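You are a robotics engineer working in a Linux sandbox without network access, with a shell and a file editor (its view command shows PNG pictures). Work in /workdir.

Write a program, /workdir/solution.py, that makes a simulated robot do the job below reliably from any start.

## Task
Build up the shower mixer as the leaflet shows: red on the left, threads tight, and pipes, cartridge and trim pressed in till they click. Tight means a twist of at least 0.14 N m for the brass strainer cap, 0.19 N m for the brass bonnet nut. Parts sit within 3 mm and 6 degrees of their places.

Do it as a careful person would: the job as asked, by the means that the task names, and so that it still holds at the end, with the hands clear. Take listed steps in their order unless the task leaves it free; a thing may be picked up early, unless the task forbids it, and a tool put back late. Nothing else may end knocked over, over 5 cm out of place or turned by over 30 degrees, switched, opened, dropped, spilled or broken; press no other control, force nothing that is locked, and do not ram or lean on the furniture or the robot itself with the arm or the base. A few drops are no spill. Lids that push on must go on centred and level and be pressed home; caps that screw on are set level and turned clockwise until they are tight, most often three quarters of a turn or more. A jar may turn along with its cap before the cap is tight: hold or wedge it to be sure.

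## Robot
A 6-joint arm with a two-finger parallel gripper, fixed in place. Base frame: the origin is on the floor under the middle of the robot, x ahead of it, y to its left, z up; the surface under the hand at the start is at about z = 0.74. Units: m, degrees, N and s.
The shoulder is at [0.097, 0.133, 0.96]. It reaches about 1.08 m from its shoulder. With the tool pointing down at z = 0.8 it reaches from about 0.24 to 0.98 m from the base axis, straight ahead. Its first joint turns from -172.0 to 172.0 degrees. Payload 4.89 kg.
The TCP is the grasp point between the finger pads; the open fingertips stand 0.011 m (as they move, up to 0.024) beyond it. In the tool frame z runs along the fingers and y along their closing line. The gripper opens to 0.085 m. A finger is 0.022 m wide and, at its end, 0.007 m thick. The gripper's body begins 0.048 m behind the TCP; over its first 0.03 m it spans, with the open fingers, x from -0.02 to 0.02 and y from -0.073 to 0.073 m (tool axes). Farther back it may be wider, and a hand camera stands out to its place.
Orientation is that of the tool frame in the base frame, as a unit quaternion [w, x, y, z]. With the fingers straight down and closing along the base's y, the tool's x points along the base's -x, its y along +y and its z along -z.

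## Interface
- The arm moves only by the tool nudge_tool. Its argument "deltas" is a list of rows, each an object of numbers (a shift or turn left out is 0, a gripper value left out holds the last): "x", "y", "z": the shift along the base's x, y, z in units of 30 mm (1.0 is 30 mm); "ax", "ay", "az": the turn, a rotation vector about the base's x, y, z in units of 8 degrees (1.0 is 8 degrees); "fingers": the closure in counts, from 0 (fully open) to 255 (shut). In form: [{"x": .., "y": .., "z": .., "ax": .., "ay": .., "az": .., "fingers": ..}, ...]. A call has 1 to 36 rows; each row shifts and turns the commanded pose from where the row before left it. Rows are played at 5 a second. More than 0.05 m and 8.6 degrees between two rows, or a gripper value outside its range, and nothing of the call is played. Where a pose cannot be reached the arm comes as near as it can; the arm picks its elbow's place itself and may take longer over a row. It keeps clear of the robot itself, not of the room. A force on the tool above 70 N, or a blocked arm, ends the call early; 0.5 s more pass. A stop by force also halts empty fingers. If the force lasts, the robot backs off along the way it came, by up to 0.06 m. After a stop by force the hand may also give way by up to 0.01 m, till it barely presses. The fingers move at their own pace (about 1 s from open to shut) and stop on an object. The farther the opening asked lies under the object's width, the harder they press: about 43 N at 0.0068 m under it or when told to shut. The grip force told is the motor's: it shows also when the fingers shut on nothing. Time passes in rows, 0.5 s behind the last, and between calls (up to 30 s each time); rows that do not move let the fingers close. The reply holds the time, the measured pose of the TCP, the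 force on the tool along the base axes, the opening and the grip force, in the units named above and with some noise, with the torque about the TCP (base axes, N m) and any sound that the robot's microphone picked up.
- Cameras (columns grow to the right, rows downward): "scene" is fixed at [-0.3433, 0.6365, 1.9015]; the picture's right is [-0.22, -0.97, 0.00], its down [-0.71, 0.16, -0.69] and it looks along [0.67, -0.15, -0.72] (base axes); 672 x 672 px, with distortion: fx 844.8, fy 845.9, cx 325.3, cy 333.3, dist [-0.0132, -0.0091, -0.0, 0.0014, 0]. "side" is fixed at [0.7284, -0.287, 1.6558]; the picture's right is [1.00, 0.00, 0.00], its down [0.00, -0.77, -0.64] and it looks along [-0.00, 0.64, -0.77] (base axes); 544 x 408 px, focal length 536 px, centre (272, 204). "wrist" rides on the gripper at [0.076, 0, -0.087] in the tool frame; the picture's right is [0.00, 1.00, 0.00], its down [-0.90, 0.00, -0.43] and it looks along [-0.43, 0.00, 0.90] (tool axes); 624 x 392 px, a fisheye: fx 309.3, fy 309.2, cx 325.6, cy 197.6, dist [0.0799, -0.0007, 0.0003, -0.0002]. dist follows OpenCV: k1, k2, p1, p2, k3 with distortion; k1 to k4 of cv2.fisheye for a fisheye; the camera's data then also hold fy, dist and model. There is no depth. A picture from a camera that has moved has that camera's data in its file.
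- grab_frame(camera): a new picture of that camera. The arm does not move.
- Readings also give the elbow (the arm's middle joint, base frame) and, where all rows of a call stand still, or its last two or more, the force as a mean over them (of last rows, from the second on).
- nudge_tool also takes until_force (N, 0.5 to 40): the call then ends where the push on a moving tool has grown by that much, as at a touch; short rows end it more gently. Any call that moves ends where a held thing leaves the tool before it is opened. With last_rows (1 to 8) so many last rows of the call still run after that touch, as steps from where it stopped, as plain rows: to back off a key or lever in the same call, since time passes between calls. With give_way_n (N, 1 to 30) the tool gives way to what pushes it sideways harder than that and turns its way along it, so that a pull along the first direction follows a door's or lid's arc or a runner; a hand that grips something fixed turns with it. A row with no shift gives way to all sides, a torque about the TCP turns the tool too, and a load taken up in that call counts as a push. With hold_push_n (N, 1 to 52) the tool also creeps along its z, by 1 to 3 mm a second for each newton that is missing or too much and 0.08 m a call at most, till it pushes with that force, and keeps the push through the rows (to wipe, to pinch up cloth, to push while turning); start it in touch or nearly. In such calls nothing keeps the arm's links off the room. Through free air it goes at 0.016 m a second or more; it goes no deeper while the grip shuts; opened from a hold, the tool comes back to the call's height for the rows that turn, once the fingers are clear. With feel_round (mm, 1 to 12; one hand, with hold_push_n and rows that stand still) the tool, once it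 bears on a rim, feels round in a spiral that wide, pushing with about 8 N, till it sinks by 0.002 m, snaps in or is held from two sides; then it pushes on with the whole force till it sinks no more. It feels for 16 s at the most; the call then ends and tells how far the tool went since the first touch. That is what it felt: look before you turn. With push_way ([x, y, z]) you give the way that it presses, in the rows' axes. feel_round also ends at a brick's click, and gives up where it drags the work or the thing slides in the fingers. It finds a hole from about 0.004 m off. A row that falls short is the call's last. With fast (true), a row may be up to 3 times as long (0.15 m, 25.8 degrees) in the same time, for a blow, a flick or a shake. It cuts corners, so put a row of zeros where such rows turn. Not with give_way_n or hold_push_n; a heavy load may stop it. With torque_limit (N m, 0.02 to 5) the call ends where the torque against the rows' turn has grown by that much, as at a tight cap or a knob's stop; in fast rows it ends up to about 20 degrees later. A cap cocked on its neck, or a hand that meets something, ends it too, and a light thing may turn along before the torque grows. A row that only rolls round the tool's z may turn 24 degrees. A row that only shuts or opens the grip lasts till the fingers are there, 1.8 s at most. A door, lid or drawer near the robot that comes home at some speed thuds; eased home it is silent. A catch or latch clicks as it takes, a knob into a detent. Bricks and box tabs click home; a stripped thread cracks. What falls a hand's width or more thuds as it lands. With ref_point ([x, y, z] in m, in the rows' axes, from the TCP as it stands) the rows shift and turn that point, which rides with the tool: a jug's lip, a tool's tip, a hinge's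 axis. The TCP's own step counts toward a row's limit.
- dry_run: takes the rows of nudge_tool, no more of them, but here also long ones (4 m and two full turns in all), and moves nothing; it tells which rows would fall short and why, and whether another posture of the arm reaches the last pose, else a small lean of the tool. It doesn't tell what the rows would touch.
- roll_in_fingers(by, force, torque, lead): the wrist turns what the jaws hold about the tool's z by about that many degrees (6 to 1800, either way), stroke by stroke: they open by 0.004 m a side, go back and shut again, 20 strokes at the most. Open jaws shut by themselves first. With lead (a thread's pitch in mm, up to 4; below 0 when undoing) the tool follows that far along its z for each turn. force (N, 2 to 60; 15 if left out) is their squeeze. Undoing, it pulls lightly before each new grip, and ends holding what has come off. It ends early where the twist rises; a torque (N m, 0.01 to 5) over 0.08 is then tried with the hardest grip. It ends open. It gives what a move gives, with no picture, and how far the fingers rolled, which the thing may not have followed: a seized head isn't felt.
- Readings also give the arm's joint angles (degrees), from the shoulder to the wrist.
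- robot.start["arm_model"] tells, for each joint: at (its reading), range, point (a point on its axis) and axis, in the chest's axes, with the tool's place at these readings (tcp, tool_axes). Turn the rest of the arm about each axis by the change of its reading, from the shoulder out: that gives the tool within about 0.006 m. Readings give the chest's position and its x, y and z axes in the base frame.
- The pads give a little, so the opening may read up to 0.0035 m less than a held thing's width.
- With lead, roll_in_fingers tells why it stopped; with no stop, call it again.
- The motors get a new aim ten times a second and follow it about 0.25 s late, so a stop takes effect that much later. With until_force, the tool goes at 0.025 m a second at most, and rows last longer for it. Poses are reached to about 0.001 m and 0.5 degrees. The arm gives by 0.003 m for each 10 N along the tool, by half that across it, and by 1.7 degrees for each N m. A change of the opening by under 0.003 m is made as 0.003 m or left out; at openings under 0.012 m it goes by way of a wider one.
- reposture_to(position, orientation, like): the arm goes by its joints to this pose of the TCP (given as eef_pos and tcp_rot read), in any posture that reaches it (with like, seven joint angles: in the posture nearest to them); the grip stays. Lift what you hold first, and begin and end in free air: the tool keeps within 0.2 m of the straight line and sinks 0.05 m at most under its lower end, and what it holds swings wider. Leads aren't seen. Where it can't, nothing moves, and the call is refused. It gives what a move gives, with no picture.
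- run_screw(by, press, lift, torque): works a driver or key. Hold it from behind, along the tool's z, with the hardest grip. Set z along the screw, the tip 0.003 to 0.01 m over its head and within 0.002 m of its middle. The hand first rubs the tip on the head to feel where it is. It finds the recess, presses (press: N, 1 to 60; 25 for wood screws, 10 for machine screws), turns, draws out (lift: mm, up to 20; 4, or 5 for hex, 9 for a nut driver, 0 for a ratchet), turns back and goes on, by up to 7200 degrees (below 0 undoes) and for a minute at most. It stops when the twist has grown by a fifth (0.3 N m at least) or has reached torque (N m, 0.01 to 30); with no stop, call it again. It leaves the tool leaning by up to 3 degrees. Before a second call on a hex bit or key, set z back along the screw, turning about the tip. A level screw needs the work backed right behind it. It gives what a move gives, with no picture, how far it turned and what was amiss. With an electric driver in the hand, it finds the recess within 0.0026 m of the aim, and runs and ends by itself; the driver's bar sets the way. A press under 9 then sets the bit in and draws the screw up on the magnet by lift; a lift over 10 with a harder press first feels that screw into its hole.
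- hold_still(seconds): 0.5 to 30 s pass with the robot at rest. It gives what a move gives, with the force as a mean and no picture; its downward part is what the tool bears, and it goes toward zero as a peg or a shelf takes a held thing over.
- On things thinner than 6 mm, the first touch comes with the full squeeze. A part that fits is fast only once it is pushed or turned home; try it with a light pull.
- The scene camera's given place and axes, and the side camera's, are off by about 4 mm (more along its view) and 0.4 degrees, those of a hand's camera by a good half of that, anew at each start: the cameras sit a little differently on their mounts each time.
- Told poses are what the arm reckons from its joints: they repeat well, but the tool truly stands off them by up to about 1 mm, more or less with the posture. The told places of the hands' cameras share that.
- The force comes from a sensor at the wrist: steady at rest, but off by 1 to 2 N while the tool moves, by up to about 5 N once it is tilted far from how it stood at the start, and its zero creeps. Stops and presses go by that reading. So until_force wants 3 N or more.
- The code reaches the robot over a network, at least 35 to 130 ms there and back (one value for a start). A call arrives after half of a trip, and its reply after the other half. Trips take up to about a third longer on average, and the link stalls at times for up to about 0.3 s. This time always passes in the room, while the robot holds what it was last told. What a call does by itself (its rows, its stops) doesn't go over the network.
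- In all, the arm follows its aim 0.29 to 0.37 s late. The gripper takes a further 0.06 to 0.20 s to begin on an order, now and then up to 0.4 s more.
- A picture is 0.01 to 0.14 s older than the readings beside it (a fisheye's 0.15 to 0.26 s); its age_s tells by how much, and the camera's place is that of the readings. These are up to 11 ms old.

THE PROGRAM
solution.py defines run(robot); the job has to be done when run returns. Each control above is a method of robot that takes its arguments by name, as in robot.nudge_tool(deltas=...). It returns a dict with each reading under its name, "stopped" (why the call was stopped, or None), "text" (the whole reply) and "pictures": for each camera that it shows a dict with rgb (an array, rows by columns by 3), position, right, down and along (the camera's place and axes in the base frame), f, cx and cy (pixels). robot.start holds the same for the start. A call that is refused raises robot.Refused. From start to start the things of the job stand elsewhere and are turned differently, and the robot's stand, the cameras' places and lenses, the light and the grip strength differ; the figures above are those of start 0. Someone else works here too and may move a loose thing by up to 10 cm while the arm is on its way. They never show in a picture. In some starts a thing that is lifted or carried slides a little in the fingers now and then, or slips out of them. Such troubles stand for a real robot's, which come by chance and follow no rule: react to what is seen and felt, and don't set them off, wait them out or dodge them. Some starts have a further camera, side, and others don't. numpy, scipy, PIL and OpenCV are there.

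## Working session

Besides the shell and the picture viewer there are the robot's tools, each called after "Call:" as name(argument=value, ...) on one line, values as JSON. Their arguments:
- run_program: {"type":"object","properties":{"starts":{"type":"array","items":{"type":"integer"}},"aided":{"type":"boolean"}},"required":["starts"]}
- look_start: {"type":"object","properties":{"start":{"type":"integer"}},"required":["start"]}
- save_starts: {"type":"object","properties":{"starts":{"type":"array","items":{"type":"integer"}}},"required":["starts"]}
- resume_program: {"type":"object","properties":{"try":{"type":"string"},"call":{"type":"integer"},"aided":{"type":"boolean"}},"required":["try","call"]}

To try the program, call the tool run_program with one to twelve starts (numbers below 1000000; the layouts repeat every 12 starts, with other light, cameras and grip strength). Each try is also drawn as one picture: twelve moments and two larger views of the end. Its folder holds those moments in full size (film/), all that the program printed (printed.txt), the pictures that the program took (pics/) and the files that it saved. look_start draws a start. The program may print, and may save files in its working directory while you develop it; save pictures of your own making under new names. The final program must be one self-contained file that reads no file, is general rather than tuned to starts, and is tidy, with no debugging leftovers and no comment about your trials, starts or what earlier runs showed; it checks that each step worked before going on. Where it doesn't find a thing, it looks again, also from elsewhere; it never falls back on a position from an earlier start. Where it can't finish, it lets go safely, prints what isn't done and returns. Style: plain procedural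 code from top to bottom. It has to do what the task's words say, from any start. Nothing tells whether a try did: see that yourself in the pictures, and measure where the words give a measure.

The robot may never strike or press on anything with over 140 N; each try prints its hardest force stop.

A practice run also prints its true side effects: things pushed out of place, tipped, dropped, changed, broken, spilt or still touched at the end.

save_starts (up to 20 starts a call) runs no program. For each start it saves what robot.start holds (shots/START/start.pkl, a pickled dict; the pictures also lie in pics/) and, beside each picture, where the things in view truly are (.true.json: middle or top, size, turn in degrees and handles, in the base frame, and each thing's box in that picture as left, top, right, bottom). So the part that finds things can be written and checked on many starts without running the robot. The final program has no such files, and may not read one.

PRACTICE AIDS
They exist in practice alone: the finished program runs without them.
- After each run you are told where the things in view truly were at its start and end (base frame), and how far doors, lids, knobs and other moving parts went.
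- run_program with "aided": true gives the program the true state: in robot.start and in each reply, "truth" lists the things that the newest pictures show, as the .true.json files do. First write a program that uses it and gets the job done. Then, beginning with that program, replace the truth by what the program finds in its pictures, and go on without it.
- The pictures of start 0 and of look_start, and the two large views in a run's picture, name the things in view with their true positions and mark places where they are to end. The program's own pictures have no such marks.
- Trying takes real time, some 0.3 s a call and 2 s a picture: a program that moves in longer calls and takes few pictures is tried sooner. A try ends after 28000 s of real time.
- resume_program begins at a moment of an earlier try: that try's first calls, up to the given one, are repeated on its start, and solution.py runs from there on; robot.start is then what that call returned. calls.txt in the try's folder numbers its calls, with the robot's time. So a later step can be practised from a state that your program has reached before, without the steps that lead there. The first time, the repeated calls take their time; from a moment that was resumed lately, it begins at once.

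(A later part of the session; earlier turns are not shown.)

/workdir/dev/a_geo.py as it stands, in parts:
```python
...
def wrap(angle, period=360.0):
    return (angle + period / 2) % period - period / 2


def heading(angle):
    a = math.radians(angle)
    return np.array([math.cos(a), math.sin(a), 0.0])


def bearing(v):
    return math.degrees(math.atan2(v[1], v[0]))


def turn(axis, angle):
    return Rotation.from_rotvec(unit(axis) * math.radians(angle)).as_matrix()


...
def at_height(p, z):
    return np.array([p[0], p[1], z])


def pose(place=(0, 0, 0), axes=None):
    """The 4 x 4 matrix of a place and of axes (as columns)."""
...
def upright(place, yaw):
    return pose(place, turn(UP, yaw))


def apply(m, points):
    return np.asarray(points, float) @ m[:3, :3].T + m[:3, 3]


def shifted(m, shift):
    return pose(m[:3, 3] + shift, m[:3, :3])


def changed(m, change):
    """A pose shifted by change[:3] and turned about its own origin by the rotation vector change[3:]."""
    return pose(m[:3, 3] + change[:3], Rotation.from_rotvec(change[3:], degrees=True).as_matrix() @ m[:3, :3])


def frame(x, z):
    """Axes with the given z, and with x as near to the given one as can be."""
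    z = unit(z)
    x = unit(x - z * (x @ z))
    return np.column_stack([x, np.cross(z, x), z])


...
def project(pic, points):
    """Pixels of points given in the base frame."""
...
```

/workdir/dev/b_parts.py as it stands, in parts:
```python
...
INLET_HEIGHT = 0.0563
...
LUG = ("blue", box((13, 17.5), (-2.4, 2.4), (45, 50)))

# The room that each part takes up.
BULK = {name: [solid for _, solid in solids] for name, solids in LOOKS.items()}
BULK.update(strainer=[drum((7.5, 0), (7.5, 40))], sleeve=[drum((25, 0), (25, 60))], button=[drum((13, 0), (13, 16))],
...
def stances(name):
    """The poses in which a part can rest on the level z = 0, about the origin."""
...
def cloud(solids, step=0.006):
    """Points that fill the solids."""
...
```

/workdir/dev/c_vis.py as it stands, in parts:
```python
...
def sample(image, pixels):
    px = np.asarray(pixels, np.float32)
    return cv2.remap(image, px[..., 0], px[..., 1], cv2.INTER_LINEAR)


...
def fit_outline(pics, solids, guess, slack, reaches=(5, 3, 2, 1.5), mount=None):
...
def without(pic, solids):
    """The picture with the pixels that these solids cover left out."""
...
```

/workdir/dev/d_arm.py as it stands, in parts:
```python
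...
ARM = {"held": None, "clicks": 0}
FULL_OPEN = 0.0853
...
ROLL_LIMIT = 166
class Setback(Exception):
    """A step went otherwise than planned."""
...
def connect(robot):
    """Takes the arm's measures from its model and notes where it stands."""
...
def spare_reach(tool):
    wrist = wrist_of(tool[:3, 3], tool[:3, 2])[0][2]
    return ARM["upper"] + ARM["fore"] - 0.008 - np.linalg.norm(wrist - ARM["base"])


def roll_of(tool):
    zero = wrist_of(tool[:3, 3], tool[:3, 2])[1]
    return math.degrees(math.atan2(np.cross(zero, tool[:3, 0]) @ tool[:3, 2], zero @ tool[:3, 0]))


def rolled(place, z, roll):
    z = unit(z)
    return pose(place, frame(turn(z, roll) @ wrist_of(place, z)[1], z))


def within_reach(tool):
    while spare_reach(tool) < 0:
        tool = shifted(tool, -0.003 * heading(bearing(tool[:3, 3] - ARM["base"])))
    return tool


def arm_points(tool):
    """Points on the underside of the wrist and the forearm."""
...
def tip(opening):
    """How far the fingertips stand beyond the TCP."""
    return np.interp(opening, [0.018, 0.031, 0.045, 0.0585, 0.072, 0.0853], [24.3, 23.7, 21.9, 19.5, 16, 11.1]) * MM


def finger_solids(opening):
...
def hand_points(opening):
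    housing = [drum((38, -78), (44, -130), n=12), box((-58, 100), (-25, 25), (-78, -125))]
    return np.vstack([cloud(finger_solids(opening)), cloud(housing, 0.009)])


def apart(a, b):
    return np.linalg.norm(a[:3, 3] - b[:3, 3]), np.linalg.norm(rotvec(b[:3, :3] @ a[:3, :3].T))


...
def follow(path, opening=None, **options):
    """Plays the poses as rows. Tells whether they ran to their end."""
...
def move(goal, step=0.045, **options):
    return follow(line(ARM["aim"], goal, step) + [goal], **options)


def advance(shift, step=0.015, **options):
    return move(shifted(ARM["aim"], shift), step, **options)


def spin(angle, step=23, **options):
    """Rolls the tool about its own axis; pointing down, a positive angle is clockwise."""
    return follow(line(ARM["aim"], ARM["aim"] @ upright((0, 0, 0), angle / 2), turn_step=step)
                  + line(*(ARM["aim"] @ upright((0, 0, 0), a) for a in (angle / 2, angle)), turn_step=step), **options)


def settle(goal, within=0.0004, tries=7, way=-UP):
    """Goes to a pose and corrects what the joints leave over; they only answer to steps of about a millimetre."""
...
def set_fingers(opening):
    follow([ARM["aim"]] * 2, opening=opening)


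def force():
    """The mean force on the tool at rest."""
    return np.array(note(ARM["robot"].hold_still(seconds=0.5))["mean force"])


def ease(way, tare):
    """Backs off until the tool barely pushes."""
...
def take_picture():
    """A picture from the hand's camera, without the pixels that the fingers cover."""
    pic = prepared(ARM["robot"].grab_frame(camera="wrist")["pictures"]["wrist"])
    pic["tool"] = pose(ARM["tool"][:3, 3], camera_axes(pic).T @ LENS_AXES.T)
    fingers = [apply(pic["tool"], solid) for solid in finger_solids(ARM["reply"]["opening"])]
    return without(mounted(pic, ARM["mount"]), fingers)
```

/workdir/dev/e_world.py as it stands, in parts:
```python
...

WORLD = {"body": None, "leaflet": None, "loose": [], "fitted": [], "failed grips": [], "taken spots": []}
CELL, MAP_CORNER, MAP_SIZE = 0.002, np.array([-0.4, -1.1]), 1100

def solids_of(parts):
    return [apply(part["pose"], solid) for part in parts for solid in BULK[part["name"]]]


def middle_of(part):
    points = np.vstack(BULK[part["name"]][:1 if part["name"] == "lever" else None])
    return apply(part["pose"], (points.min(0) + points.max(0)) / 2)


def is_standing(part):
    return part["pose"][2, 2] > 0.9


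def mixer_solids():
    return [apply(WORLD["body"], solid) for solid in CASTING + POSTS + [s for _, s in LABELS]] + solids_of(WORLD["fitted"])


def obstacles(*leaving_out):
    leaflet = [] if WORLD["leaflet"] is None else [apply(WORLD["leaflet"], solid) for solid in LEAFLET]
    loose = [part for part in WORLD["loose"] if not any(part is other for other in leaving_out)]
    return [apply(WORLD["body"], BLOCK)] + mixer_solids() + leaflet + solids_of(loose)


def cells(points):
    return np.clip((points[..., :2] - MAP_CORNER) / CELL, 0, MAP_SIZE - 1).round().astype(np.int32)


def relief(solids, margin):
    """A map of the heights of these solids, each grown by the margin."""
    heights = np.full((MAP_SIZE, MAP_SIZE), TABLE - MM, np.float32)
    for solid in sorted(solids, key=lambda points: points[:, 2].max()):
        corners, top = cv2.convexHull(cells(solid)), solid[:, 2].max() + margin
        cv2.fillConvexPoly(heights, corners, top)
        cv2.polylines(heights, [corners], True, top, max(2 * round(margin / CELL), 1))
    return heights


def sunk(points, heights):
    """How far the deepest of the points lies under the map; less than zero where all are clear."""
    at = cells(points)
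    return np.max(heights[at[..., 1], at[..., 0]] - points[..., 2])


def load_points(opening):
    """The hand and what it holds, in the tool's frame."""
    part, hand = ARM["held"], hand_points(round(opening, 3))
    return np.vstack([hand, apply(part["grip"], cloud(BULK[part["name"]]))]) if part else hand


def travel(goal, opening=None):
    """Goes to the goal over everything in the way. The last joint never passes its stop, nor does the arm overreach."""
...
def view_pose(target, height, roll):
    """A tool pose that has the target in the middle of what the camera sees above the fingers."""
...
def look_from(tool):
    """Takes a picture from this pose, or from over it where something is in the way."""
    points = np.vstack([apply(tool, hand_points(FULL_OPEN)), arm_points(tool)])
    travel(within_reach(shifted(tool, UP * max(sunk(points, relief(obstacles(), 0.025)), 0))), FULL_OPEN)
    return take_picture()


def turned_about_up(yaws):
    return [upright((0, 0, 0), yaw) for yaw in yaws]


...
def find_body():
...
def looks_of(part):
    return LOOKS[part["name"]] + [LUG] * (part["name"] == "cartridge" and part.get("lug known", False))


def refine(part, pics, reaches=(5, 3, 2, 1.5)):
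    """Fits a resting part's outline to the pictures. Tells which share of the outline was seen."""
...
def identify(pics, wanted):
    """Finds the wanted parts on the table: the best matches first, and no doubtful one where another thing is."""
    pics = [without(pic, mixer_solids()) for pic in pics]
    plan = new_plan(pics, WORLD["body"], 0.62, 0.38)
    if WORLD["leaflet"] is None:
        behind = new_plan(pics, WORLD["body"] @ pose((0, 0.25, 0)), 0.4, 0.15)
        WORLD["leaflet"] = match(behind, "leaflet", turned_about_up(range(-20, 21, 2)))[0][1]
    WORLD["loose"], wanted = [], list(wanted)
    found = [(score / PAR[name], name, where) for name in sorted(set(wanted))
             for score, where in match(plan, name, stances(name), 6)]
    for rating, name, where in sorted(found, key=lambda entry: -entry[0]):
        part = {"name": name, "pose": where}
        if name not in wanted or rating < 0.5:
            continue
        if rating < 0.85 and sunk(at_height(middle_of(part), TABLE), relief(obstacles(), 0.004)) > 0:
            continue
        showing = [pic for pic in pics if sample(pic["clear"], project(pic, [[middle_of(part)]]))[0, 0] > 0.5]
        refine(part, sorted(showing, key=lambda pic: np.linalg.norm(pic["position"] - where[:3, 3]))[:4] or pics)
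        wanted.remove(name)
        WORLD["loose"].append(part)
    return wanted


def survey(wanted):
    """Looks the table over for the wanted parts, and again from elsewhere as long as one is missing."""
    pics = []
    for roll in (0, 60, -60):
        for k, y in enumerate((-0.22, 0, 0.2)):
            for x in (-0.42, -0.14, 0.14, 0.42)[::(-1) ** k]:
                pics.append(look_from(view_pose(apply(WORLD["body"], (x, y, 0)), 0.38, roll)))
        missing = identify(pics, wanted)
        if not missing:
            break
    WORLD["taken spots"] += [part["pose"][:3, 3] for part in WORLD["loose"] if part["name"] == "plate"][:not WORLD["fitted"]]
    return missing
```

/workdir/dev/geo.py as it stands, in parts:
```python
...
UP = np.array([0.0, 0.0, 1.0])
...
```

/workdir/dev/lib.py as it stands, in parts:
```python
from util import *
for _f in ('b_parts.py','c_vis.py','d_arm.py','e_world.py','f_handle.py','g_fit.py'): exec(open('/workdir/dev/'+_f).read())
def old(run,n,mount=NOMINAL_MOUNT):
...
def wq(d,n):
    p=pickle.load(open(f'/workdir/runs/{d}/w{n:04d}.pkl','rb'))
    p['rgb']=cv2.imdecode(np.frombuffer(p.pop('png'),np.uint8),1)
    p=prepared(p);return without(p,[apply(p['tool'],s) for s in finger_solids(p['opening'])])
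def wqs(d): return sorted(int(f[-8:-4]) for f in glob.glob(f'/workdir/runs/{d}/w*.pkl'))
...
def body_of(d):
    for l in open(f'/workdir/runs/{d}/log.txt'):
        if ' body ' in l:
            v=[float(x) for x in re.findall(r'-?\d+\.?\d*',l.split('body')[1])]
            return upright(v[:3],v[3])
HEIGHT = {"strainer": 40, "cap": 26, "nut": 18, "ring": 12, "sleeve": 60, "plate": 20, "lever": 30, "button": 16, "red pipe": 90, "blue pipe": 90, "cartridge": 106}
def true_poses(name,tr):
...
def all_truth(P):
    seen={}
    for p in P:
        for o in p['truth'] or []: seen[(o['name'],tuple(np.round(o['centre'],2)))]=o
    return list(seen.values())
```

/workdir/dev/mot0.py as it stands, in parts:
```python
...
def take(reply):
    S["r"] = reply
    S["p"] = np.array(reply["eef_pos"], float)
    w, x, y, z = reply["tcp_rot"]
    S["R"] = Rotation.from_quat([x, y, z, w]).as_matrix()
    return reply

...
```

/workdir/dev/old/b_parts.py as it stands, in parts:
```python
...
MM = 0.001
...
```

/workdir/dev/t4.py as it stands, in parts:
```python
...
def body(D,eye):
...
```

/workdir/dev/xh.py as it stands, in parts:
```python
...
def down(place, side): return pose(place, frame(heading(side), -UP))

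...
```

```bash
cd /workdir/dev
python - <<'EOF'
s=open('/workdir/dev/e_world.py').read()
i=s.index("def survey(wanted)")
s=s[:i]+'''def survey():
    """Looks the table over for the parts not yet fitted, and again from elsewhere as long as one is missing."""
    wanted = [step["name"] for step in WORLD["steps"][len(WORLD["fitted"]):]]
    for roll in (0, 60, -60):
        pics = [look_from(view_pose(apply(WORLD["body"], (x, y, 0)), 0.38, roll))
                for k, y in enumerate((-0.22, 0, 0.2)) for x in (-0.42, -0.14, 0.14, 0.42)[::(-1) ** k]]
        if not identify(pics, wanted):
            break
    WORLD["in doubt"] = False
    plates = [part["pose"][:3, 3] for part in WORLD["loose"] if part["name"] == "plate"]
    WORLD["plate's rest"] = WORLD["plate's rest"] or plates
'''
s=s.replace('''WORLD = {"body": None, "leaflet": None, "loose": [], "fitted": [], "failed grips": [], "taken spots": []}''','''WORLD = {"body": None, "leaflet": None, "plate's rest": [], "loose": [], "fitted": [], "steps": [],
         "pipe axes": {}, "failed holds": [], "in doubt": True}''')
s=s.replace('''        wanted.remove(name)
''','''        if where[:3, 2] @ WORLD["pipe axes"].get(name, where[:3, 2]) < 0:
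            part["pose"] = part["pose"] @ END_FOR_END
        wanted.remove(name)
''')
open('/workdir/dev/e_world.py','w').write(s)
s=open('/workdir/dev/b_parts.py').read()
s=s.replace('''
# The room that''','''END_FOR_END = pose((0, 0, 0.09), turn((1, 0, 0), 180))

# The room that''')
open('/workdir/dev/b_parts.py','w').write(s)
EOF
cat > f_handle.py <<'EOF'


# Taking parts and putting them down. A hold is the tool's pose in the part's frame; a grip is its inverse.

# The width of each part where it is taken, and how high on a standing part the fingertips come.
WIDTHS = {"strainer": 15, "cap": 35, "red pipe": 15, "blue pipe": 15, "cartridge": 17, "nut": 44, "ring": 30,
          "sleeve": 50, "plate": 56, "lever": 42, "button": 26}
FINGERTIPS = {"strainer": 31, "cap": 12, "cartridge": 60, "nut": 4, "ring": 2, "sleeve": 42, "plate": 10, "lever": 12,
              "button": 8}
# Where along a lying part the fingers may come, the best place first.
ALONG = {"red pipe": (40, 30, 50, 20), "blue pipe": (40, 30, 50, 20), "cartridge": (69,)}
PLAY = 0.011
STAND_OFF = pose((0, 0, -0.06))
MARGINS = (0.002, 0.004, 0.008, 0.014)


def hand_over(name, low, side, pitch=0):
    """The tool's pose with the fingers round the z axis, their lowest corner at this height, the camera on this side."""
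    axes, end = frame(heading(side), -UP) @ turn(ACROSS, pitch), tip(WIDTHS[name] * MM)
    height = low * MM - end * axes[2, 2] + 0.011 * abs(axes[2, 0])
    return pose(at_height(-(end - 0.006) * axes[:, 2], height), axes)


def holds(part):
    """All the ways to take a part, each with a cost and with whether the part can be fitted so."""
    name, where, found = part["name"], part["pose"], []
    for pitch in (0, 14, -14, 27, -27, 40, -40, 50, -50):
        if is_standing(part):
            for side in range(-180, 180, 15):
                off = abs(wrap(side, 180))
                if name == "lever" and off > 45:
                    continue
                in_sight = {"lever": off <= 30, "plate": off <= 45, "cartridge": 30 <= abs(side) <= 60}.get(name, True)
                cost = {"lever": off / 15 + 4 * (abs(side) > 90), "plate": off / 15}.get(name, 0)
                found.append((cost + abs(pitch) / 8, hand_over(name, FINGERTIPS[name], side, pitch), in_sight and not pitch))
        else:
            for k, along in enumerate(ALONG[name]):
                under = at_height(apply(where, (0, 0, along * MM)), np.vstack(solids_of([part]))[:, 2].min())
                base = np.linalg.inv(where) @ upright(under, bearing(where[:3, 2]))
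                found += [(2 * k + abs(pitch) / 8 + side / 180, base @ hand_over(name, 2, side, pitch), "pipe" in name and not pitch)
                          for side in (0, 180)]
    return found


def crowding(tool, opening, maps):
    """How tight it is for the hand to come in to this pose: 0 with room to spare, infinite where it cannot."""
    back = tool @ STAND_OFF
    spare = min(spare_reach(tool), spare_reach(back))
    if spare < 0 or max(abs(roll_of(tool)), abs(roll_of(back))) > ROLL_LIMIT or tool[2, 2] > -0.55:
        return math.inf
    hand = apply(tool, hand_points(round(opening, 3)))
    if sunk(hand, maps[0]) > 0 or sunk(np.vstack([arm_points(tool), arm_points(back)]), maps[-1]) > 0:
        return math.inf
    swept = np.vstack([hand - k * 0.02 * tool[:3, 2] for k in range(4)])
    touched = sum(sunk(swept, heights) > 0 for heights in maps)
    return (0, 2, 5, 12, math.inf)[touched] + 3 * (spare < 0.02)


def open_holds(part, also=()):
    """The holds that the hand can get to, the best first."""
    maps = [relief(obstacles(part) + list(also), margin) for margin in MARGINS]
    found = []
    for cost, hold, ready in holds(part):
        tool = part["pose"] @ hold
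        cost += crowding(tool, WIDTHS[part["name"]] * MM + PLAY, maps) + abs(roll_of(tool)) / 100
        cost += 6 * sum(max(np.divide(apart(tool, failed), (0.015, 25))) < 1 for failed in WORLD["failed holds"])
        if cost < math.inf:
            found.append((cost, hold, ready))
    return sorted(found, key=lambda entry: entry[0])


def close_on(part):
    """Shuts the fingers on a part, which brings it to the middle between them."""
    width = WIDTHS[part["name"]] * MM
    set_fingers(0)
    if not width - 0.005 < ARM["reply"]["opening"] < width + 0.003:
        raise Setback(f"the fingers did not get hold of the {part['name']}")
    grip = np.linalg.inv(ARM["tool"]) @ part["pose"]
    grip[1, 3] = 0
    ARM["held"] = dict(part, grip=grip, width=width)


def release():
    opening, ARM["held"] = ARM["held"]["width"] + PLAY, None
    set_fingers(opening)
    ARM["aim"] = ARM["tool"]


def draw_back(distance=0.06):
    move(within_reach(ARM["aim"] @ pose((0, 0, -distance))), 0.015)


def pick_up(part, hold):
    name = part["name"]
    WORLD["in doubt"] = True
    travel(part["pose"] @ hold @ STAND_OFF, WIDTHS[name] * MM + PLAY)
    if refine(part, [without(take_picture(), mixer_solids())], (6, 4, 3, 2, 1.5)) < 0.25:
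        raise Setback(f"the {name} is no longer where it was")
    goal = part["pose"] @ hold
    WORLD["failed holds"].append(goal)
    settle(goal @ STAND_OFF, 0.001, 2)
    if not move(goal, 0.005, until_force=7) and apart(ARM["tool"], goal)[0] > 0.003:
        raise Setback(f"the fingers met something on their way to the {name}")
    settle(goal, 0.0006, 3)
    close_on(part)
    WORLD["failed holds"].pop()
    WORLD["loose"] = [other for other in WORLD["loose"] if other is not part]
    lift_clear()


def lift_clear():
    """Lifts the part a little, and draws it out from under whatever overhangs it."""
    points, heights = apply(ARM["aim"], load_points(ARM["reply"]["opening"])), relief(obstacles(), 0.004)
    shifts = [0.008 * UP + reach * heading(side) for reach in np.arange(0, 0.05, 0.004) for side in range(0, 360, 20)]
    shift = next((s for s in shifts if sunk(points + s, heights) < 0), shifts[0])
    advance(shifts[0], 0.004)
    if not move(within_reach(shifted(ARM["aim"], shift - shifts[0])), 0.004, until_force=12):
        raise Setback(f"the {ARM['held']['name']} is caught")


def free_spots(part):
    """Places within easy reach that leave room round the part, also when the mixer is finished; the nearest first."""
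    radius = max(np.linalg.norm(apply(stance, solid)[:, :2], axis=1).max()
                 for stance in stances(part["name"])[-1:] for solid in BULK[part["name"]])
    heights = relief(obstacles(part) + solids_of(WORLD["steps"]), radius + 0.045)
    spots = apply(WORLD["body"], [(x, y, 0) for x in np.arange(-0.44, 0.45, 0.02) for y in np.arange(-0.28, 0.15, 0.02)])
    spots = [spot for spot in spots if sunk(spot, heights) < 0 and 0.4 < np.linalg.norm((spot - ARM["base"])[:2]) < 0.82
             and all(np.linalg.norm(spot - rest) > radius + 0.17 for rest in WORLD["plate's rest"])]
    return sorted(spots, key=lambda spot: np.linalg.norm(spot - part["pose"][:3, 3]))[:60:10]


def landing(part, hold, stance, spots, maps):
    """The best pose in which to put a part down in this stance, or None."""
    found, now = [], part["pose"] @ hold
    for spot in spots:
        for yaw in range(0, 360, 20):
            where = upright(spot, yaw) @ stance
            tool, outward = where @ hold, heading(bearing(spot - ARM["base"]))
            cost = abs(roll_of(tool) - roll_of(now)) / 40 - 3 * tool[:3, 2] @ outward
            cost += 6 * (where[:3, 2] @ outward) * (part["name"] == "cartridge")
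            found.append((cost + crowding(tool, WIDTHS[part["name"]] * MM + PLAY, maps), where))
        cost, where = min(found, key=lambda entry: entry[0])
        if cost < math.inf:
            return where
    return None


def plan_landing(part, choices):
    """One of these holds and a pose to put the part down in: as it is wanted if that can be, else as it lies."""
    spots, maps = free_spots(part), [relief(obstacles(part), margin) for margin in MARGINS]
    options = stances(part["name"])
    for stance in options[:1] + options[-1:] * (not is_standing(part)):
        for hold in choices:
            where = landing(part, hold, stance, spots, maps)
            if where is not None:
                return hold, where
    raise Setback(f"there is no place to put the {part['name']} down")


def put_down(where):
    part = ARM["held"]
    goal = where @ np.linalg.inv(part["grip"])
    travel(shifted(goal, 0.012 * UP))
    settle(shifted(goal, 0.012 * UP), 0.001, 2)
    tare = force()
    advance(-0.018 * UP, 0.002, until_force=4)
    ease(-UP, tare)
    shift = at_height(ARM["tool"][:3, 3] - goal[:3, 3], 0)
    release()
    draw_back(0.07)
    WORLD["loose"].append({"name": part["name"], "pose": shifted(where, shift)})
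    if "pipe" in part["name"]:
        WORLD["pipe axes"][part["name"]] = where[:3, 2]


def put_aside(part):
    """Moves a part to where it is easy to take. Where the hand cannot get at it, its nearest neighbour goes first."""
    def gap(other):
        mine, theirs = (cloud(solids_of([p]), 0.02)[::5, :2] for p in (part, other))
        return np.linalg.norm(mine[:, None] - theirs, axis=-1).min()

    for candidate in sorted(WORLD["loose"], key=gap)[:3]:
        choices = [hold for _, hold, _ in open_holds(candidate)]
        if choices:
            hold, where = plan_landing(candidate, choices)
            pick_up(candidate, hold)
            put_down(where)
            WORLD["in doubt"] = False
            return
    raise Setback(f"the hand cannot get at the {part['name']}")


def find_lug(part):
    """Looks at the standing cartridge from all round to see where its blue lug points."""
    pics = [look_from(rolled(part["pose"][:3, 3] + 0.15 * UP, -UP, roll)) for roll in (-120, 0, 120)]
    refine(part, pics)
    options = [part["pose"] @ stance for stance in turned_about_up(range(0, 360, 3))]
    lugs = np.array([apply(where, LUG[1] * 0.5 + LUG[1].mean(0) * 0.5) for where in options])
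    scores = sum(sample(pic["tints"]["blue"], project(pic, lugs)).mean(1) for pic in pics)
    if scores.max() < 0.2:
        WORLD["in doubt"] = True
        raise Setback("the cartridge's lug was not seen")
    part.update({"pose": options[scores.argmax()], "lug known": True})
    refine(part, pics)
EOF
cat > g_fit.py <<'EOF'


# The assembly, in the leaflet's order. Lengths in millimetres: x and z of the part's foot at its place; how far
# short of its place it is brought, and where it stops sliding freely; the opening and the height at which the
# fingertips feel it afterwards.

ORDER = [
    # name        x      z    yaw   start  free  opening  top   finish
    ("strainer",  -66,   52,  None,  40,    0,    0,      40,   "rest"),
    ("strainer",  66,    52,  None,  40,    0,    0,      40,   "rest"),
    ("cap",       -66,   72,  None,  30,    5,    0,      26,   "screw"),
    ("cap",       66,    72,  None,  30,    5,    0,      26,   "screw"),
    ("red pipe",  -194,  0,   0,     32,    1.5,  0,      0,    "click"),
    ("blue pipe", 194,   0,   180,   32,    1.5,  0,      0,    "click"),
    ("cartridge", 0,     52,  90,    62,    26,   0,      106,  "click"),
    ("nut",       0,     92,  None,  75,    6.5,  24,     18,   "screw"),
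    ("ring",      0,     110, None,  57,    0,    21,     12,   "press"),
    ("sleeve",    0,     75,  None,  92,    0,    43,     60,   "press"),
    ("plate",     0,     108, 0,     60,    1.5,  66,     7,    "click"),
    ("lever",     0,     138, -90,   30,    2,    19,     30,   "click"),
    ("button",    0,     162, None,  16,    1.5,  0,      16,   "click"),
]
TORQUES = {"cap": 0.26, "nut": 0.32}


def list_steps(body):
    steps = []
    for name, x, z, yaw, start, free, opening, top, finish in ORDER:
        if "pipe" in name:
            seat = body @ upright((x * MM, 0, INLET_HEIGHT), yaw) @ pose(axes=turn(ACROSS, 90))
            way = seat[:3, 2]
            touch = pose(seat[:3, 3] - 0.011 * way + 0.012 * UP, frame(way, -UP))
        else:
            seat, way = body @ upright((x * MM, 0, z * MM), yaw or 0), -UP
            touch = pose(seat[:3, 3] + (top * MM + tip(opening * MM)) * UP, frame(-body[:3, 1], -UP))
        steps.append({"name": name, "pose": seat, "way": way, "keyed": yaw is not None, "start": start * MM,
                      "free": free * MM, "touch": touch, "opening": opening * MM, "finish": finish,
                      "entered": False, "fast": False})
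    return steps


def seat_for(step, grip):
    """The tool's pose with the part at its place. A round part may be turned any way."""
    tool = step["pose"] @ np.linalg.inv(grip)
    if step["keyed"]:
        return tool
    roll = -150 if step["finish"] == "screw" else np.clip(roll_of(ARM["aim"]), -90, 90)
    return step["pose"] @ upright((0, 0, 0), roll_of(tool) - roll) @ np.linalg.inv(grip)


def short_of(step, goal):
    return (goal[:3, 3] - ARM["tool"][:3, 3]) @ step["way"]


def make_room(step):
    """Moves a loose part that would be in the hand's way, or hard to get at once this step is done."""
    hand = np.vstack([apply(shifted(step["touch"], -back * step["way"]), hand_points(0.026))
                      for back in np.arange(-0.04 * ("pipe" in step["name"]), step["start"] + 0.02, 0.01)])
    for part in WORLD["loose"]:
        if part["name"] != step["name"] and np.linalg.norm((middle_of(part) - step["pose"][:3, 3])[:2]) < 0.2:
            now, then = (min([cost for cost, _, _ in open_holds(part, also)] + [99]) for also in ((), solids_of([step])))
            if then > now + 3 or sunk(hand, relief(solids_of([part]), 0.006)) > 0:
                put_aside(part)
                return True
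    return False


def fetch(step):
    """Ends with the step's part in the hand, held so that it can be fitted."""
    for _ in range(8):
        if WORLD["in doubt"]:
            survey()
        if make_room(step):
            continue
        parts = [part for part in WORLD["loose"] if part["name"] == step["name"]]
        if not parts:
            WORLD["in doubt"] = True
            raise Setback(f"the {step['name']} is nowhere to be seen")
        parts.sort(key=lambda part: np.linalg.norm(middle_of(part) - step["pose"][:3, 3]))
        if step["name"] == "cartridge" and is_standing(parts[0]) and not parts[0].get("lug known"):
            find_lug(parts[0])
        for part in parts:
            for _, hold, ready in open_holds(part):
                if ready and (not step["keyed"] or abs(roll_of(step["pose"] @ hold)) < ROLL_LIMIT - 15):
                    return pick_up(part, hold)
        put_aside(parts[0])
    raise Setback(f"no good hold of the {step['name']} was found")


def check_grip():
    """Looks at the part in the fingers, and takes account of it where it has slid or turned."""
    part, pic = ARM["held"], take_picture()
    name, expected = part["name"], pic["tool"] @ part["grip"]
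    keyed = name in ("cartridge", "plate", "lever")
    seen, quality, _ = fit_outline([pic], looks_of(part), expected, (3, 3, 3, 4, 4, 6 * keyed), (10, 6, 4, 3, 2, 1.5))
    if quality < 0.25:
        return
    lead = (0, 0, 0.09 * ("pipe" in name))
    if np.linalg.norm(apply(seen, lead) - apply(expected, lead)) > 0.0025:
        expected = seen
    elif keyed:
        expected = expected @ upright((0, 0, 0), bearing((np.linalg.inv(expected) @ seen)[:3, 0]))
    part["grip"] = np.linalg.inv(pic["tool"]) @ expected


def bring(step):
    """Carries the part to just short of its place. Tells the tool's pose with the part in its place."""
    back = -step["way"] * step["start"]
    travel(shifted(seat_for(step, ARM["held"]["grip"]), back))
    check_grip()
    goal = seat_for(step, ARM["held"]["grip"])
    settle(shifted(goal, back), way=step["way"])
    step["entered"], WORLD["in doubt"] = True, False
    return goal


def slide_in(step, goal, tare):
    """Moves the part in as far as it goes freely, and feels for the hole where it lands on a rim."""
    way = step["way"]
    for _ in range(4):
        advance(way * max(short_of(step, goal) - step["free"] + 0.001, 0), 0.002, until_force=7)
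        if short_of(step, goal) < step["free"] + 0.0025:
            return
        ease(way, tare)
        follow([ARM["aim"]] * 3, hold_push_n=10, feel_round=4, push_way=way.tolist())
        ease(way, tare)
    raise Setback(f"the {step['name']} does not go in")


def press(step, goal, tare, limit):
    """Pushes in small steps till it clicks. A level push bends the wrist, which each step makes up for."""
    way, clicks = step["way"], ARM["clicks"]
    stride = np.r_[0.0018 * way - 0.00012 * (1 + way[2]) * UP, 0.17 * np.cross(-UP, way)]
    for _ in range(45):
        moved = follow([changed(ARM["aim"], stride)])
        step["fast"] = step["fast"] or ARM["clicks"] > clicks
        if step["fast"] or not moved or (tare - ARM["reply"]["ft_force"]) @ way > limit or short_of(step, goal) < -0.003:
            break
    ease(way, tare)


def take_hold(step, short, roll):
    """Takes a part that is already on the mixer, this far short of its place. Tells the tool's pose at that place."""
    name, back = step["name"], -step["way"] * short
    part = {"name": name, "pose": shifted(step["pose"], back)}
    ready = [hold for _, hold, ready in holds(part) if ready]
    tool = min((part["pose"] @ hold for hold in ready), key=lambda m: abs(roll_of(m) - roll))
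    travel(tool @ STAND_OFF, WIDTHS[name] * MM + PLAY)
    if not move(tool, 0.005, until_force=7):
        raise Setback(f"the fingers met something beside the {name}")
    settle(tool, 0.0006, 3)
    close_on(part)
    return shifted(tool, -back)


def screw(step):
    """Turns the part clockwise, stroke by stroke, until it is tight."""
    name = step["name"]
    place = (step["pose"] @ hand_over(name, FINGERTIPS[name] + 3, 0))[:3, 3]
    for _ in range(9):
        rest = ARM["reply"]["moment"][2]
        if not spin(ROLL_LIMIT - 45 - roll_of(ARM["aim"]), hold_push_n=5, torque_limit=0.12):
            while roll_of(ARM["aim"]) < ROLL_LIMIT and not step["fast"]:
                step["fast"] = ARM["reply"]["moment"][2] - rest > TORQUES[name]
                step["fast"] or spin(5)
        release()
        if step["fast"]:
            return
        spin(-ROLL_LIMIT - roll_of(ARM["aim"]))
        settle(rolled(place, -UP, -ROLL_LIMIT), 0.0007, 2)
        close_on(step)
    release()


def insert(step, goal):
    tare = force()
    slide_in(step, goal, tare)
    if step["finish"] == "screw":
        screw(step)
    else:
        if step["finish"] == "click":
            press(step, goal, tare, 44 if "pipe" in step["name"] else 24)
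        ease(step["way"], tare)
        release()
    step["clear by"] = 0.012
    draw_back(0.07 if step["name"] in ("cartridge", "nut") else 0.05)


def feel_for(step):
    """Touches the part with the fingertips and presses it home. Tells how far it is short of its place, if it is there."""
    way, touch, start = step["way"], step["touch"], step.pop("clear by", step["start"] + 0.01)
    travel(shifted(touch, -way * start), step["opening"])
    settle(shifted(touch, -way * start), 0.0007, 3, way)
    tare = force()
    if advance(way * (start + 0.005), 0.002, until_force=5):
        short = None
    else:
        if step["finish"] in ("click", "press") and not step["fast"] and short_of(step, touch) < step["free"] + 0.003:
            press(step, touch, tare, 56 if step["finish"] == "click" else 20)
        short = short_of(step, touch)
    move(shifted(touch, -way * (start + 0.01)), 0.01)
    return short


def free_hand(step):
    """Backs out of wherever a setback has left the hand, and puts down what it still holds."""
    ARM["aim"], part = ARM["tool"], ARM["held"]
    if not part:
        set_fingers(min(ARM["reply"]["opening"] + 0.006, FULL_OPEN))
        return draw_back(0.07)
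    if step["entered"]:
        advance(-step["way"] * (step["start"] - short_of(step, step["pose"] @ np.linalg.inv(part["grip"]))), 0.004)
        step.update(entered=False, fast=False)
    part["pose"] = ARM["tool"] @ part["grip"]
    put_down(plan_landing(part, [np.linalg.inv(part["grip"])])[1])


def fit(step):
    """Does one step of the leaflet. Tells whether the part is at its place and fast."""
    upset = False
    for _ in range(10):
        try:
            if upset:
                free_hand(step)
            upset = False
            short = feel_for(step) if step["entered"] else None
            if short is None:
                WORLD["in doubt"] |= step["entered"]
                step.update(entered=False, fast=False)
                fetch(step)
                insert(step, bring(step))
            elif short < 0.0025 and (step["fast"] or step["finish"] in ("rest", "press")):
                return True
            else:
                insert(step, take_hold(step, short, -150 if step["finish"] == "screw" else 0))
        except Setback as setback:
            print(f"Fitting the {step['name']}: {setback}.")
            upset = True
    return False


def run(robot):
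    connect(robot)
    find_body()
    WORLD["steps"] = list_steps(WORLD["body"])
    WORLD["pipe axes"] = {step["name"]: step["way"] for step in WORLD["steps"] if "pipe" in step["name"]}
    for step in WORLD["steps"]:
        if not fit(step):
            print("Not done:", ", ".join(left["name"] for left in WORLD["steps"][len(WORLD["fitted"]):]))
            break
        WORLD["fitted"].append(step)
    advance(0.08 * UP)
EOF
cat > t16.py <<'EOF'
from lib import *
import sys,time
class R: pass
for n in map(int,sys.argv[1:]):
    r=R();r.start=start(n%12);connect(r);t0=time.time()
    d=f'013_start{n}';P=[wq(d,k) for k in wqs(d)[4:16]];tr=all_truth(P);B=body_of(d)
    WORLD.update(body=B,leaflet=None,loose=[],fitted=[],steps=list_steps(B));WORLD["pipe axes"] = {step["name"]: step["way"] for step in WORLD["steps"] if "pipe" in step["name"]}
    miss=identify(P,[s['name'] for s in WORLD['steps']]);t1=time.time()
    WORLD["plate's rest"]=[p['pose'][:3,3] for p in WORLD['loose'] if p['name']=='plate']
    pickle.dump(WORLD,open(f'/tmp/world{n}.pkl','wb'))
    err=[]
    for p in WORLD['loose']:
        h=(0,0,HEIGHT[p['name']]/2000);U=min(true_poses(p['name'],tr),key=lambda U:np.linalg.norm(apply(U,h)-apply(p['pose'],h)))
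        e=np.linalg.norm((apply(U,h)-apply(p['pose'],h))[:2])*1000
        if e>1.5: err.append((p['name'],round(float(e),1)))
        if p['name']=='plate': err.append(('tilt',round(math.degrees(math.acos(p['pose'][2,2])),1),[o['tilt'] for o in tr if o['name'].endswith('plate')][0],'dz',round(float(apply(p['pose'],h)[2]-apply(U,h)[2])*1000,1)))
    print(n,'missing',miss,err,round(t1-t0))
EOF
python t16.py 12 13 14 15 16 17 18 19 20 21 22 23
```

```text
12 missing [] [('sleeve', 1.6), ('strainer', 1.6), ('tilt', 5.1, 5, 'dz', -0.1)] 13
13 missing [] [('tilt', 0.4, 1, 'dz', -0.4)] 12
14 missing [] [('tilt', 4.8, 5, 'dz', -0.2)] 13
15 missing [] [('tilt', 6.2, 6, 'dz', 0.2)] 12
16 missing [] [('blue pipe', 1.6), ('tilt', 4.7, 5, 'dz', -0.5)] 12
17 missing [] [('tilt', 4.1, 5, 'dz', -0.6)] 12
18 missing [] [('tilt', 5.9, 6, 'dz', 0.4)] 13
19 missing [] [('nut', 2.0), ('tilt', 0.3, 0, 'dz', -0.9)] 12
20 missing [] [('cap', 1.9), ('button', 1.6), ('cartridge', 1.9), ('sleeve', 1.6), ('blue pipe', 1.6), ('strainer', 1.8), ('cap', 2.1), ('plate', 1.9), ('tilt', 7.0, 7, 'dz', -1.6)] 12
21 missing [] [('tilt', 0.3, 0, 'dz', -0.1)] 12
22 missing [] [('tilt', 6.0, 6, 'dz', 0.7)] 13
23 missing [] [('tilt', 5.8, 6, 'dz', 0.9)] 13
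```

```bash
cd /workdir/dev; cat > t17.py <<'EOF'
import sys,time
exec(open('/workdir/dev/lib.py').read())
class R: pass
def desc(part,hold):
    tool=part['pose']@hold
    c=[c for c,h,r in open_holds(part) if np.allclose(h,hold)][0]
    return f"{part['name']}(t{math.degrees(math.acos(min(1,-tool[2,2]))):.0f},c{c:.0f})"
def pick_up(part,hold):
    out.append(desc(part,hold));ARM['held']=dict(part,grip=np.linalg.inv(hold));WORLD["loose"] = [o for o in WORLD["loose"] if o is not part]
def put_down(where):
    p=ARM['held'];ARM['held']=None;tool=where@np.linalg.inv(p['grip'])
    out[-1]+=f"->{apply(np.linalg.inv(WORLD['body']),where[:3,3])[:2].round(2).tolist()}t{math.degrees(math.acos(min(1,-tool[2,2]))):.0f}".replace(' ','');WORLD['loose'].append(dict(name=p['name'],pose=where))
def find_lug(part): part['lug known']=True
for n in map(int,sys.argv[1:]):
    r=R();r.start=start(n%12);connect(r);t0=time.time();WORLD.update(pickle.load(open(f'/tmp/world{n}.pkl','rb')));WORLD['in doubt']=False;out=[]
    for step in WORLD['steps']:
        try: fetch(step)
        except Setback as e: out.append(f'FAIL {e}');break
        if 't0,c0' in out[-1] or 't0,c1)' in out[-1] or 't0,c2)' in out[-1]: out.pop()
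        WORLD['fitted'].append(step)
    print(n,round(time.time()-t0),*out,flush=True)
EOF
python t17.py 12 13 14 15 16 17 & python t17.py 18 19 20 21 22 23; wait
```

```text
12 11 strainer(t27,c3)->[0.24,0.04]t27 cap(t0,c6) cartridge(t40,c6)->[-0.26,-0.18]t50 ring(t14,c2)->[0.3,0.02]t14 sleeve(t27,c3)->[0.34,0.0]t27 plate(t30,c4)->[-0.38,-0.06]t27 lever(t40,c7)->[0.32,-0.1]t40
18 18 cartridge(t40,c6)->[-0.34,-0.08]t50 plate(t36,c5)->[-0.34,-0.04]t40 lever(t27,c7)->[0.34,-0.02]t27Traceback (most recent call last):
  File "/workdir/dev/t17.py", line 15, in <module>
    r=R();r.start=start(n%12);connect(r);t0=time.time();WORLD.update(pickle.load(open(f'/tmp/world{n}.pkl','rb')));WORLD['in doubt']=False;out=[]
                              ~~~~~~~^^^
  File "<string>", line 35, in connect
  File "<string>", line 20, in note
KeyError: 'width'
Traceback (most recent call last):
  File "/workdir/dev/t17.py", line 15, in <module>
    r=R();r.start=start(n%12);connect(r);t0=time.time();WORLD.update(pickle.load(open(f'/tmp/world{n}.pkl','rb')));WORLD['in doubt']=False;out=[]
                              ~~~~~~~^^^
  File "<string>", line 35, in connect
  File "<string>", line 20, in note
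KeyError: 'width'
```

```bash
cd /workdir/dev; sed -i "s/r=R();r.start=start(n%12);connect(r)/ARM['held']=None;r=R();r.start=start(n%12);connect(r)/" t17.py; python t17.py 13 14 15 16 17 > /tmp/a.txt & python t17.py 19 20 21 22 23; wait; cat /tmp/a.txt
```

```text
19 21 plate(t0,c1)->[-0.44,-0.02]t0 cartridge(t40,c6)->[-0.38,-0.2]t50 nut(t14,c2)->[0.44,-0.14]t14 ring(t14,c2)->[-0.18,-0.1]t14 lever(t14,c3)->[0.32,-0.06]t14 button(t14,c5)->[0.18,-0.08]t14
20 16 strainer(t50,c12)->[-0.18,-0.06]t50 cap(t14,c2)->[0.28,0.1]t14 cartridge(t40,c6)->[-0.32,-0.14]t50 ring(t0,c3) plate(t20,c5)->[-0.42,-0.04]t27
21 24 strainer(t40,c10)->[0.04,-0.14]t40 strainer(t27,c3)->[0.28,0.04]t27 cap(t14,c2)->[0.3,0.02]t14 button(t14,c4)->[0.18,-0.08]t14 cartridge(t40,c6)->[-0.28,-0.1]t50
22 17 cartridge(t0,c1)->[-0.34,-0.11]t0 cartridge(t40,c5)->[-0.34,-0.1]t50 button(t14,c2)->[0.04,-0.14]t14 plate(t22,c3)->[-0.38,-0.06]t27 button(t0,c5)
23 19 cap(t40,c5)->[0.28,0.04]t40 blue pipe(t0,c7) cartridge(t0,c1)->[-0.46,-0.03]t0 cartridge(t40,c5)->[-0.44,-0.06]t50 button(t0,c5)->[0.24,0.06]t0 plate(t27,c4)->[-0.34,-0.08]t27 lever(t0,c3)
13 17 strainer(t0,c5) cap(t0,c5) plate(t0,c0)->[-0.44,-0.14]t0 cartridge(t0,c1)->[-0.27,-0.05]t0 cartridge(t40,c5)->[-0.24,-0.1]t50 lever(t14,c2)->[0.32,0.08]t14 button(t0,c5)
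14 16 ring(t0,c0)->[0.26,0.04]t0 cap(t0,c0)->[0.18,0.08]t0 cap(t0,c0)->[0.18,0.08]t0 cap(t0,c0)->[0.18,0.08]t0 cap(t0,c0)->[0.18,0.08]t0 cap(t0,c0)->[0.18,0.08]t0 cap(t0,c0)->[0.18,0.08]t0 cap(t0,c0)->[0.18,0.08]t0 FAIL no good hold of the strainer was found
15 15 blue pipe(t0,c3) cartridge(t40,c5)->[-0.3,-0.06]t50 plate(t36,c6)->[-0.34,-0.04]t40 button(t14,c4)->[-0.04,0.14]t14 button(t0,c6)
16 19 cartridge(t40,c6)->[-0.44,-0.14]t50 plate(t37,c5)->[-0.32,-0.04]t40
17 13 cartridge(t40,c5)->[-0.2,-0.12]t50 ring(t0,c5) sleeve(t0,c3) plate(t16,c4)->[-0.34,-0.14]t14
```

```bash
cd /workdir/dev; python - <<'EOF'
s=open('f_handle.py').read()
s=s.replace('''                found.append((cost + abs(pitch) / 8, hand_over(name, FINGERTIPS[name], side, pitch), in_sight and not pitch))
''','''                hold = hand_over(name, FINGERTIPS[name], side, pitch)
                found.append((cost + abs(pitch) / 8, hold, in_sight and not pitch))
                if not pitch:
                    found += [(cost + 2.5, hold @ pose((aside, 0, 0)), in_sight and name not in TORQUES) for aside in (-0.005, 0.005)]
''')
s=s.replace("PLAY = 0.011\n",'TORQUES = {"cap": 0.26, "nut": 0.32}\nPLAY = 0.011\n')
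s=s.replace('''def open_holds(part, also=()):
    """The holds that the hand can get to, the best first."""
    maps = [relief(obstacles(part) + list(also), margin) for margin in MARGINS]
''','''def open_holds(part, solids=None):
    """The holds that the hand can get to, the best first."""
    maps = [relief(solids or obstacles(part), margin) for margin in MARGINS]
''')
i=s.index("def put_aside");j=s.index("def find_lug")
s=s[:i]+'''def put_aside(part):
    """Moves a part to where it is easy to take. Where the hand cannot get at it, a neighbour in the way goes first."""
    choices = open_holds(part)
    if not choices:
        near = [other for other in WORLD["loose"] if np.linalg.norm(middle_of(other) - middle_of(part)) < 0.16]
        for other in sorted(near, key=lambda other: np.linalg.norm(middle_of(other) - middle_of(part)))[1:]:
            if open_holds(other) and (open_holds(part, obstacles(part, other)) or not open_holds(part, obstacles(*near))):
                return put_aside(other)
        WORLD["in doubt"] = True
        raise Setback(f"the hand cannot get at the {part['name']}")
    hold, where = plan_landing(part, [hold for _, hold, _ in choices])
    pick_up(part, hold)
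    put_down(where)
    WORLD["in doubt"] = False


'''+s[j:]
s=s.replace("radius + 0.045)","radius + 0.06)")
s=s.replace("if open_holds(other) and (open_holds(part, obstacles(part, other)) or not open_holds(part, obstacles(*near))):","if open_holds(part, obstacles(part, other)) and open_holds(other):")
open('f_handle.py','w').write(s)
s=open('g_fit.py').read()
s=s.replace('TORQUES = {"cap": 0.26, "nut": 0.32}\n','')
s=s.replace('''            now, then = (min([cost for cost, _, _ in open_holds(part, also)] + [99]) for also in ((), solids_of([step])))
''','''            now, then = (min([cost for cost, _, _ in open_holds(part, obstacles(part) + solids_of(more))] + [99])
                         for more in ([], [step]))
''')
open('g_fit.py','w').write(s)
s=open('e_world.py').read()
s=s.replace("CELL, MAP_CORNER, MAP_SIZE = 0.002, np.array([-0.4, -1.1]), 1100","CELL, MAP_CORNER, MAP_SHAPE = 0.001, np.array([-0.3, -1.2]), (2400, 1700)")
s=s.replace("0, MAP_SIZE - 1)","0, np.subtract(MAP_SHAPE[::-1], 1))").replace("(MAP_SIZE, MAP_SIZE)","MAP_SHAPE")
open('e_world.py','w').write(s)
s=open('d_arm.py').read()
s=s.replace("cloud(finger_solids(opening)), cloud(housing, 0.009)","cloud(finger_solids(opening), 0.005), cloud(housing, 0.009)")
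open('d_arm.py','w').write(s)
EOF
python t17.py 12 13 14 15 16 17 > /tmp/a.txt & python t17.py 18 19 20 21 22 23; wait; cat /tmp/a.txt
```

```text
18 38 cartridge(t40,c6)->[-0.34,-0.08]t50 plate(t36,c5)->[-0.34,-0.04]t40 lever(t27,c7)->[0.34,-0.02]t27
19 35 plate(t0,c1)->[-0.44,-0.02]t0 cartridge(t40,c6)->[-0.38,-0.22]t50 nut(t14,c2)->[0.44,-0.14]t14 ring(t14,c2)->[-0.18,-0.1]t14 lever(t14,c3)->[0.32,-0.08]t14 button(t14,c5)->[0.18,-0.1]t14
20 21 strainer(t0,c8) cap(t14,c2)->[0.28,0.1]t14 cartridge(t40,c6)->[-0.32,-0.14]t50 ring(t0,c3) plate(t20,c5)->[-0.42,-0.04]t27
21 33 strainer(t0,c8) strainer(t27,c3)->[0.3,0.02]t27 cap(t14,c2)->[0.3,0.02]t14 button(t14,c4)->[0.18,-0.1]t14 cartridge(t40,c6)->[-0.28,-0.1]t50
22 33 cartridge(t0,c1)->[-0.34,-0.11]t0 cartridge(t40,c5)->[-0.34,-0.1]t50 button(t14,c2)->[0.02,-0.16]t14 plate(t22,c3)->[-0.38,-0.06]t27
23 36 cap(t40,c5)->[0.28,0.04]t40 blue pipe(t0,c7) cartridge(t0,c1)->[-0.46,-0.03]t0 cartridge(t40,c5)->[-0.44,-0.06]t50 button(t0,c5)->[0.26,0.04]t0 plate(t27,c4)->[-0.34,-0.08]t27 lever(t0,c3)
12 21 strainer(t27,c4)->[0.24,-0.1]t27 cap(t0,c6) cartridge(t40,c6)->[-0.26,-0.18]t50 ring(t14,c2)->[0.3,0.02]t14 sleeve(t27,c3)->[0.34,0.0]t27 plate(t30,c4)->[-0.38,-0.06]t27 lever(t40,c7)->[0.32,-0.12]t40
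13 32 cap(t0,c5) plate(t0,c0)->[-0.44,-0.16]t0 cartridge(t0,c1)->[-0.27,-0.07]t0 cartridge(t40,c5)->[-0.24,-0.12]t50 lever(t14,c2)->[0.32,0.08]t14 button(t0,c5)
14 27 strainer(t0,c8) ring(t0,c0)->[0.34,-0.12]t0 cartridge(t0,c1)->[-0.48,-0.07]t0 cartridge(t40,c5)->[-0.44,-0.06]t50 plate(t24,c6)->[-0.4,-0.08]t27 button(t0,c3)
15 24 blue pipe(t0,c3) cartridge(t40,c5)->[-0.3,-0.06]t50 plate(t36,c6)->[-0.34,-0.04]t40 button(t14,c4)->[0.14,0.14]t14
16 39 cartridge(t40,c6)->[-0.44,-0.14]t50 plate(t37,c5)->[-0.4,-0.06]t40
17 23 cartridge(t40,c5)->[-0.22,-0.12]t50 sleeve(t0,c3) plate(t16,c4)->[-0.34,-0.14]t14
```

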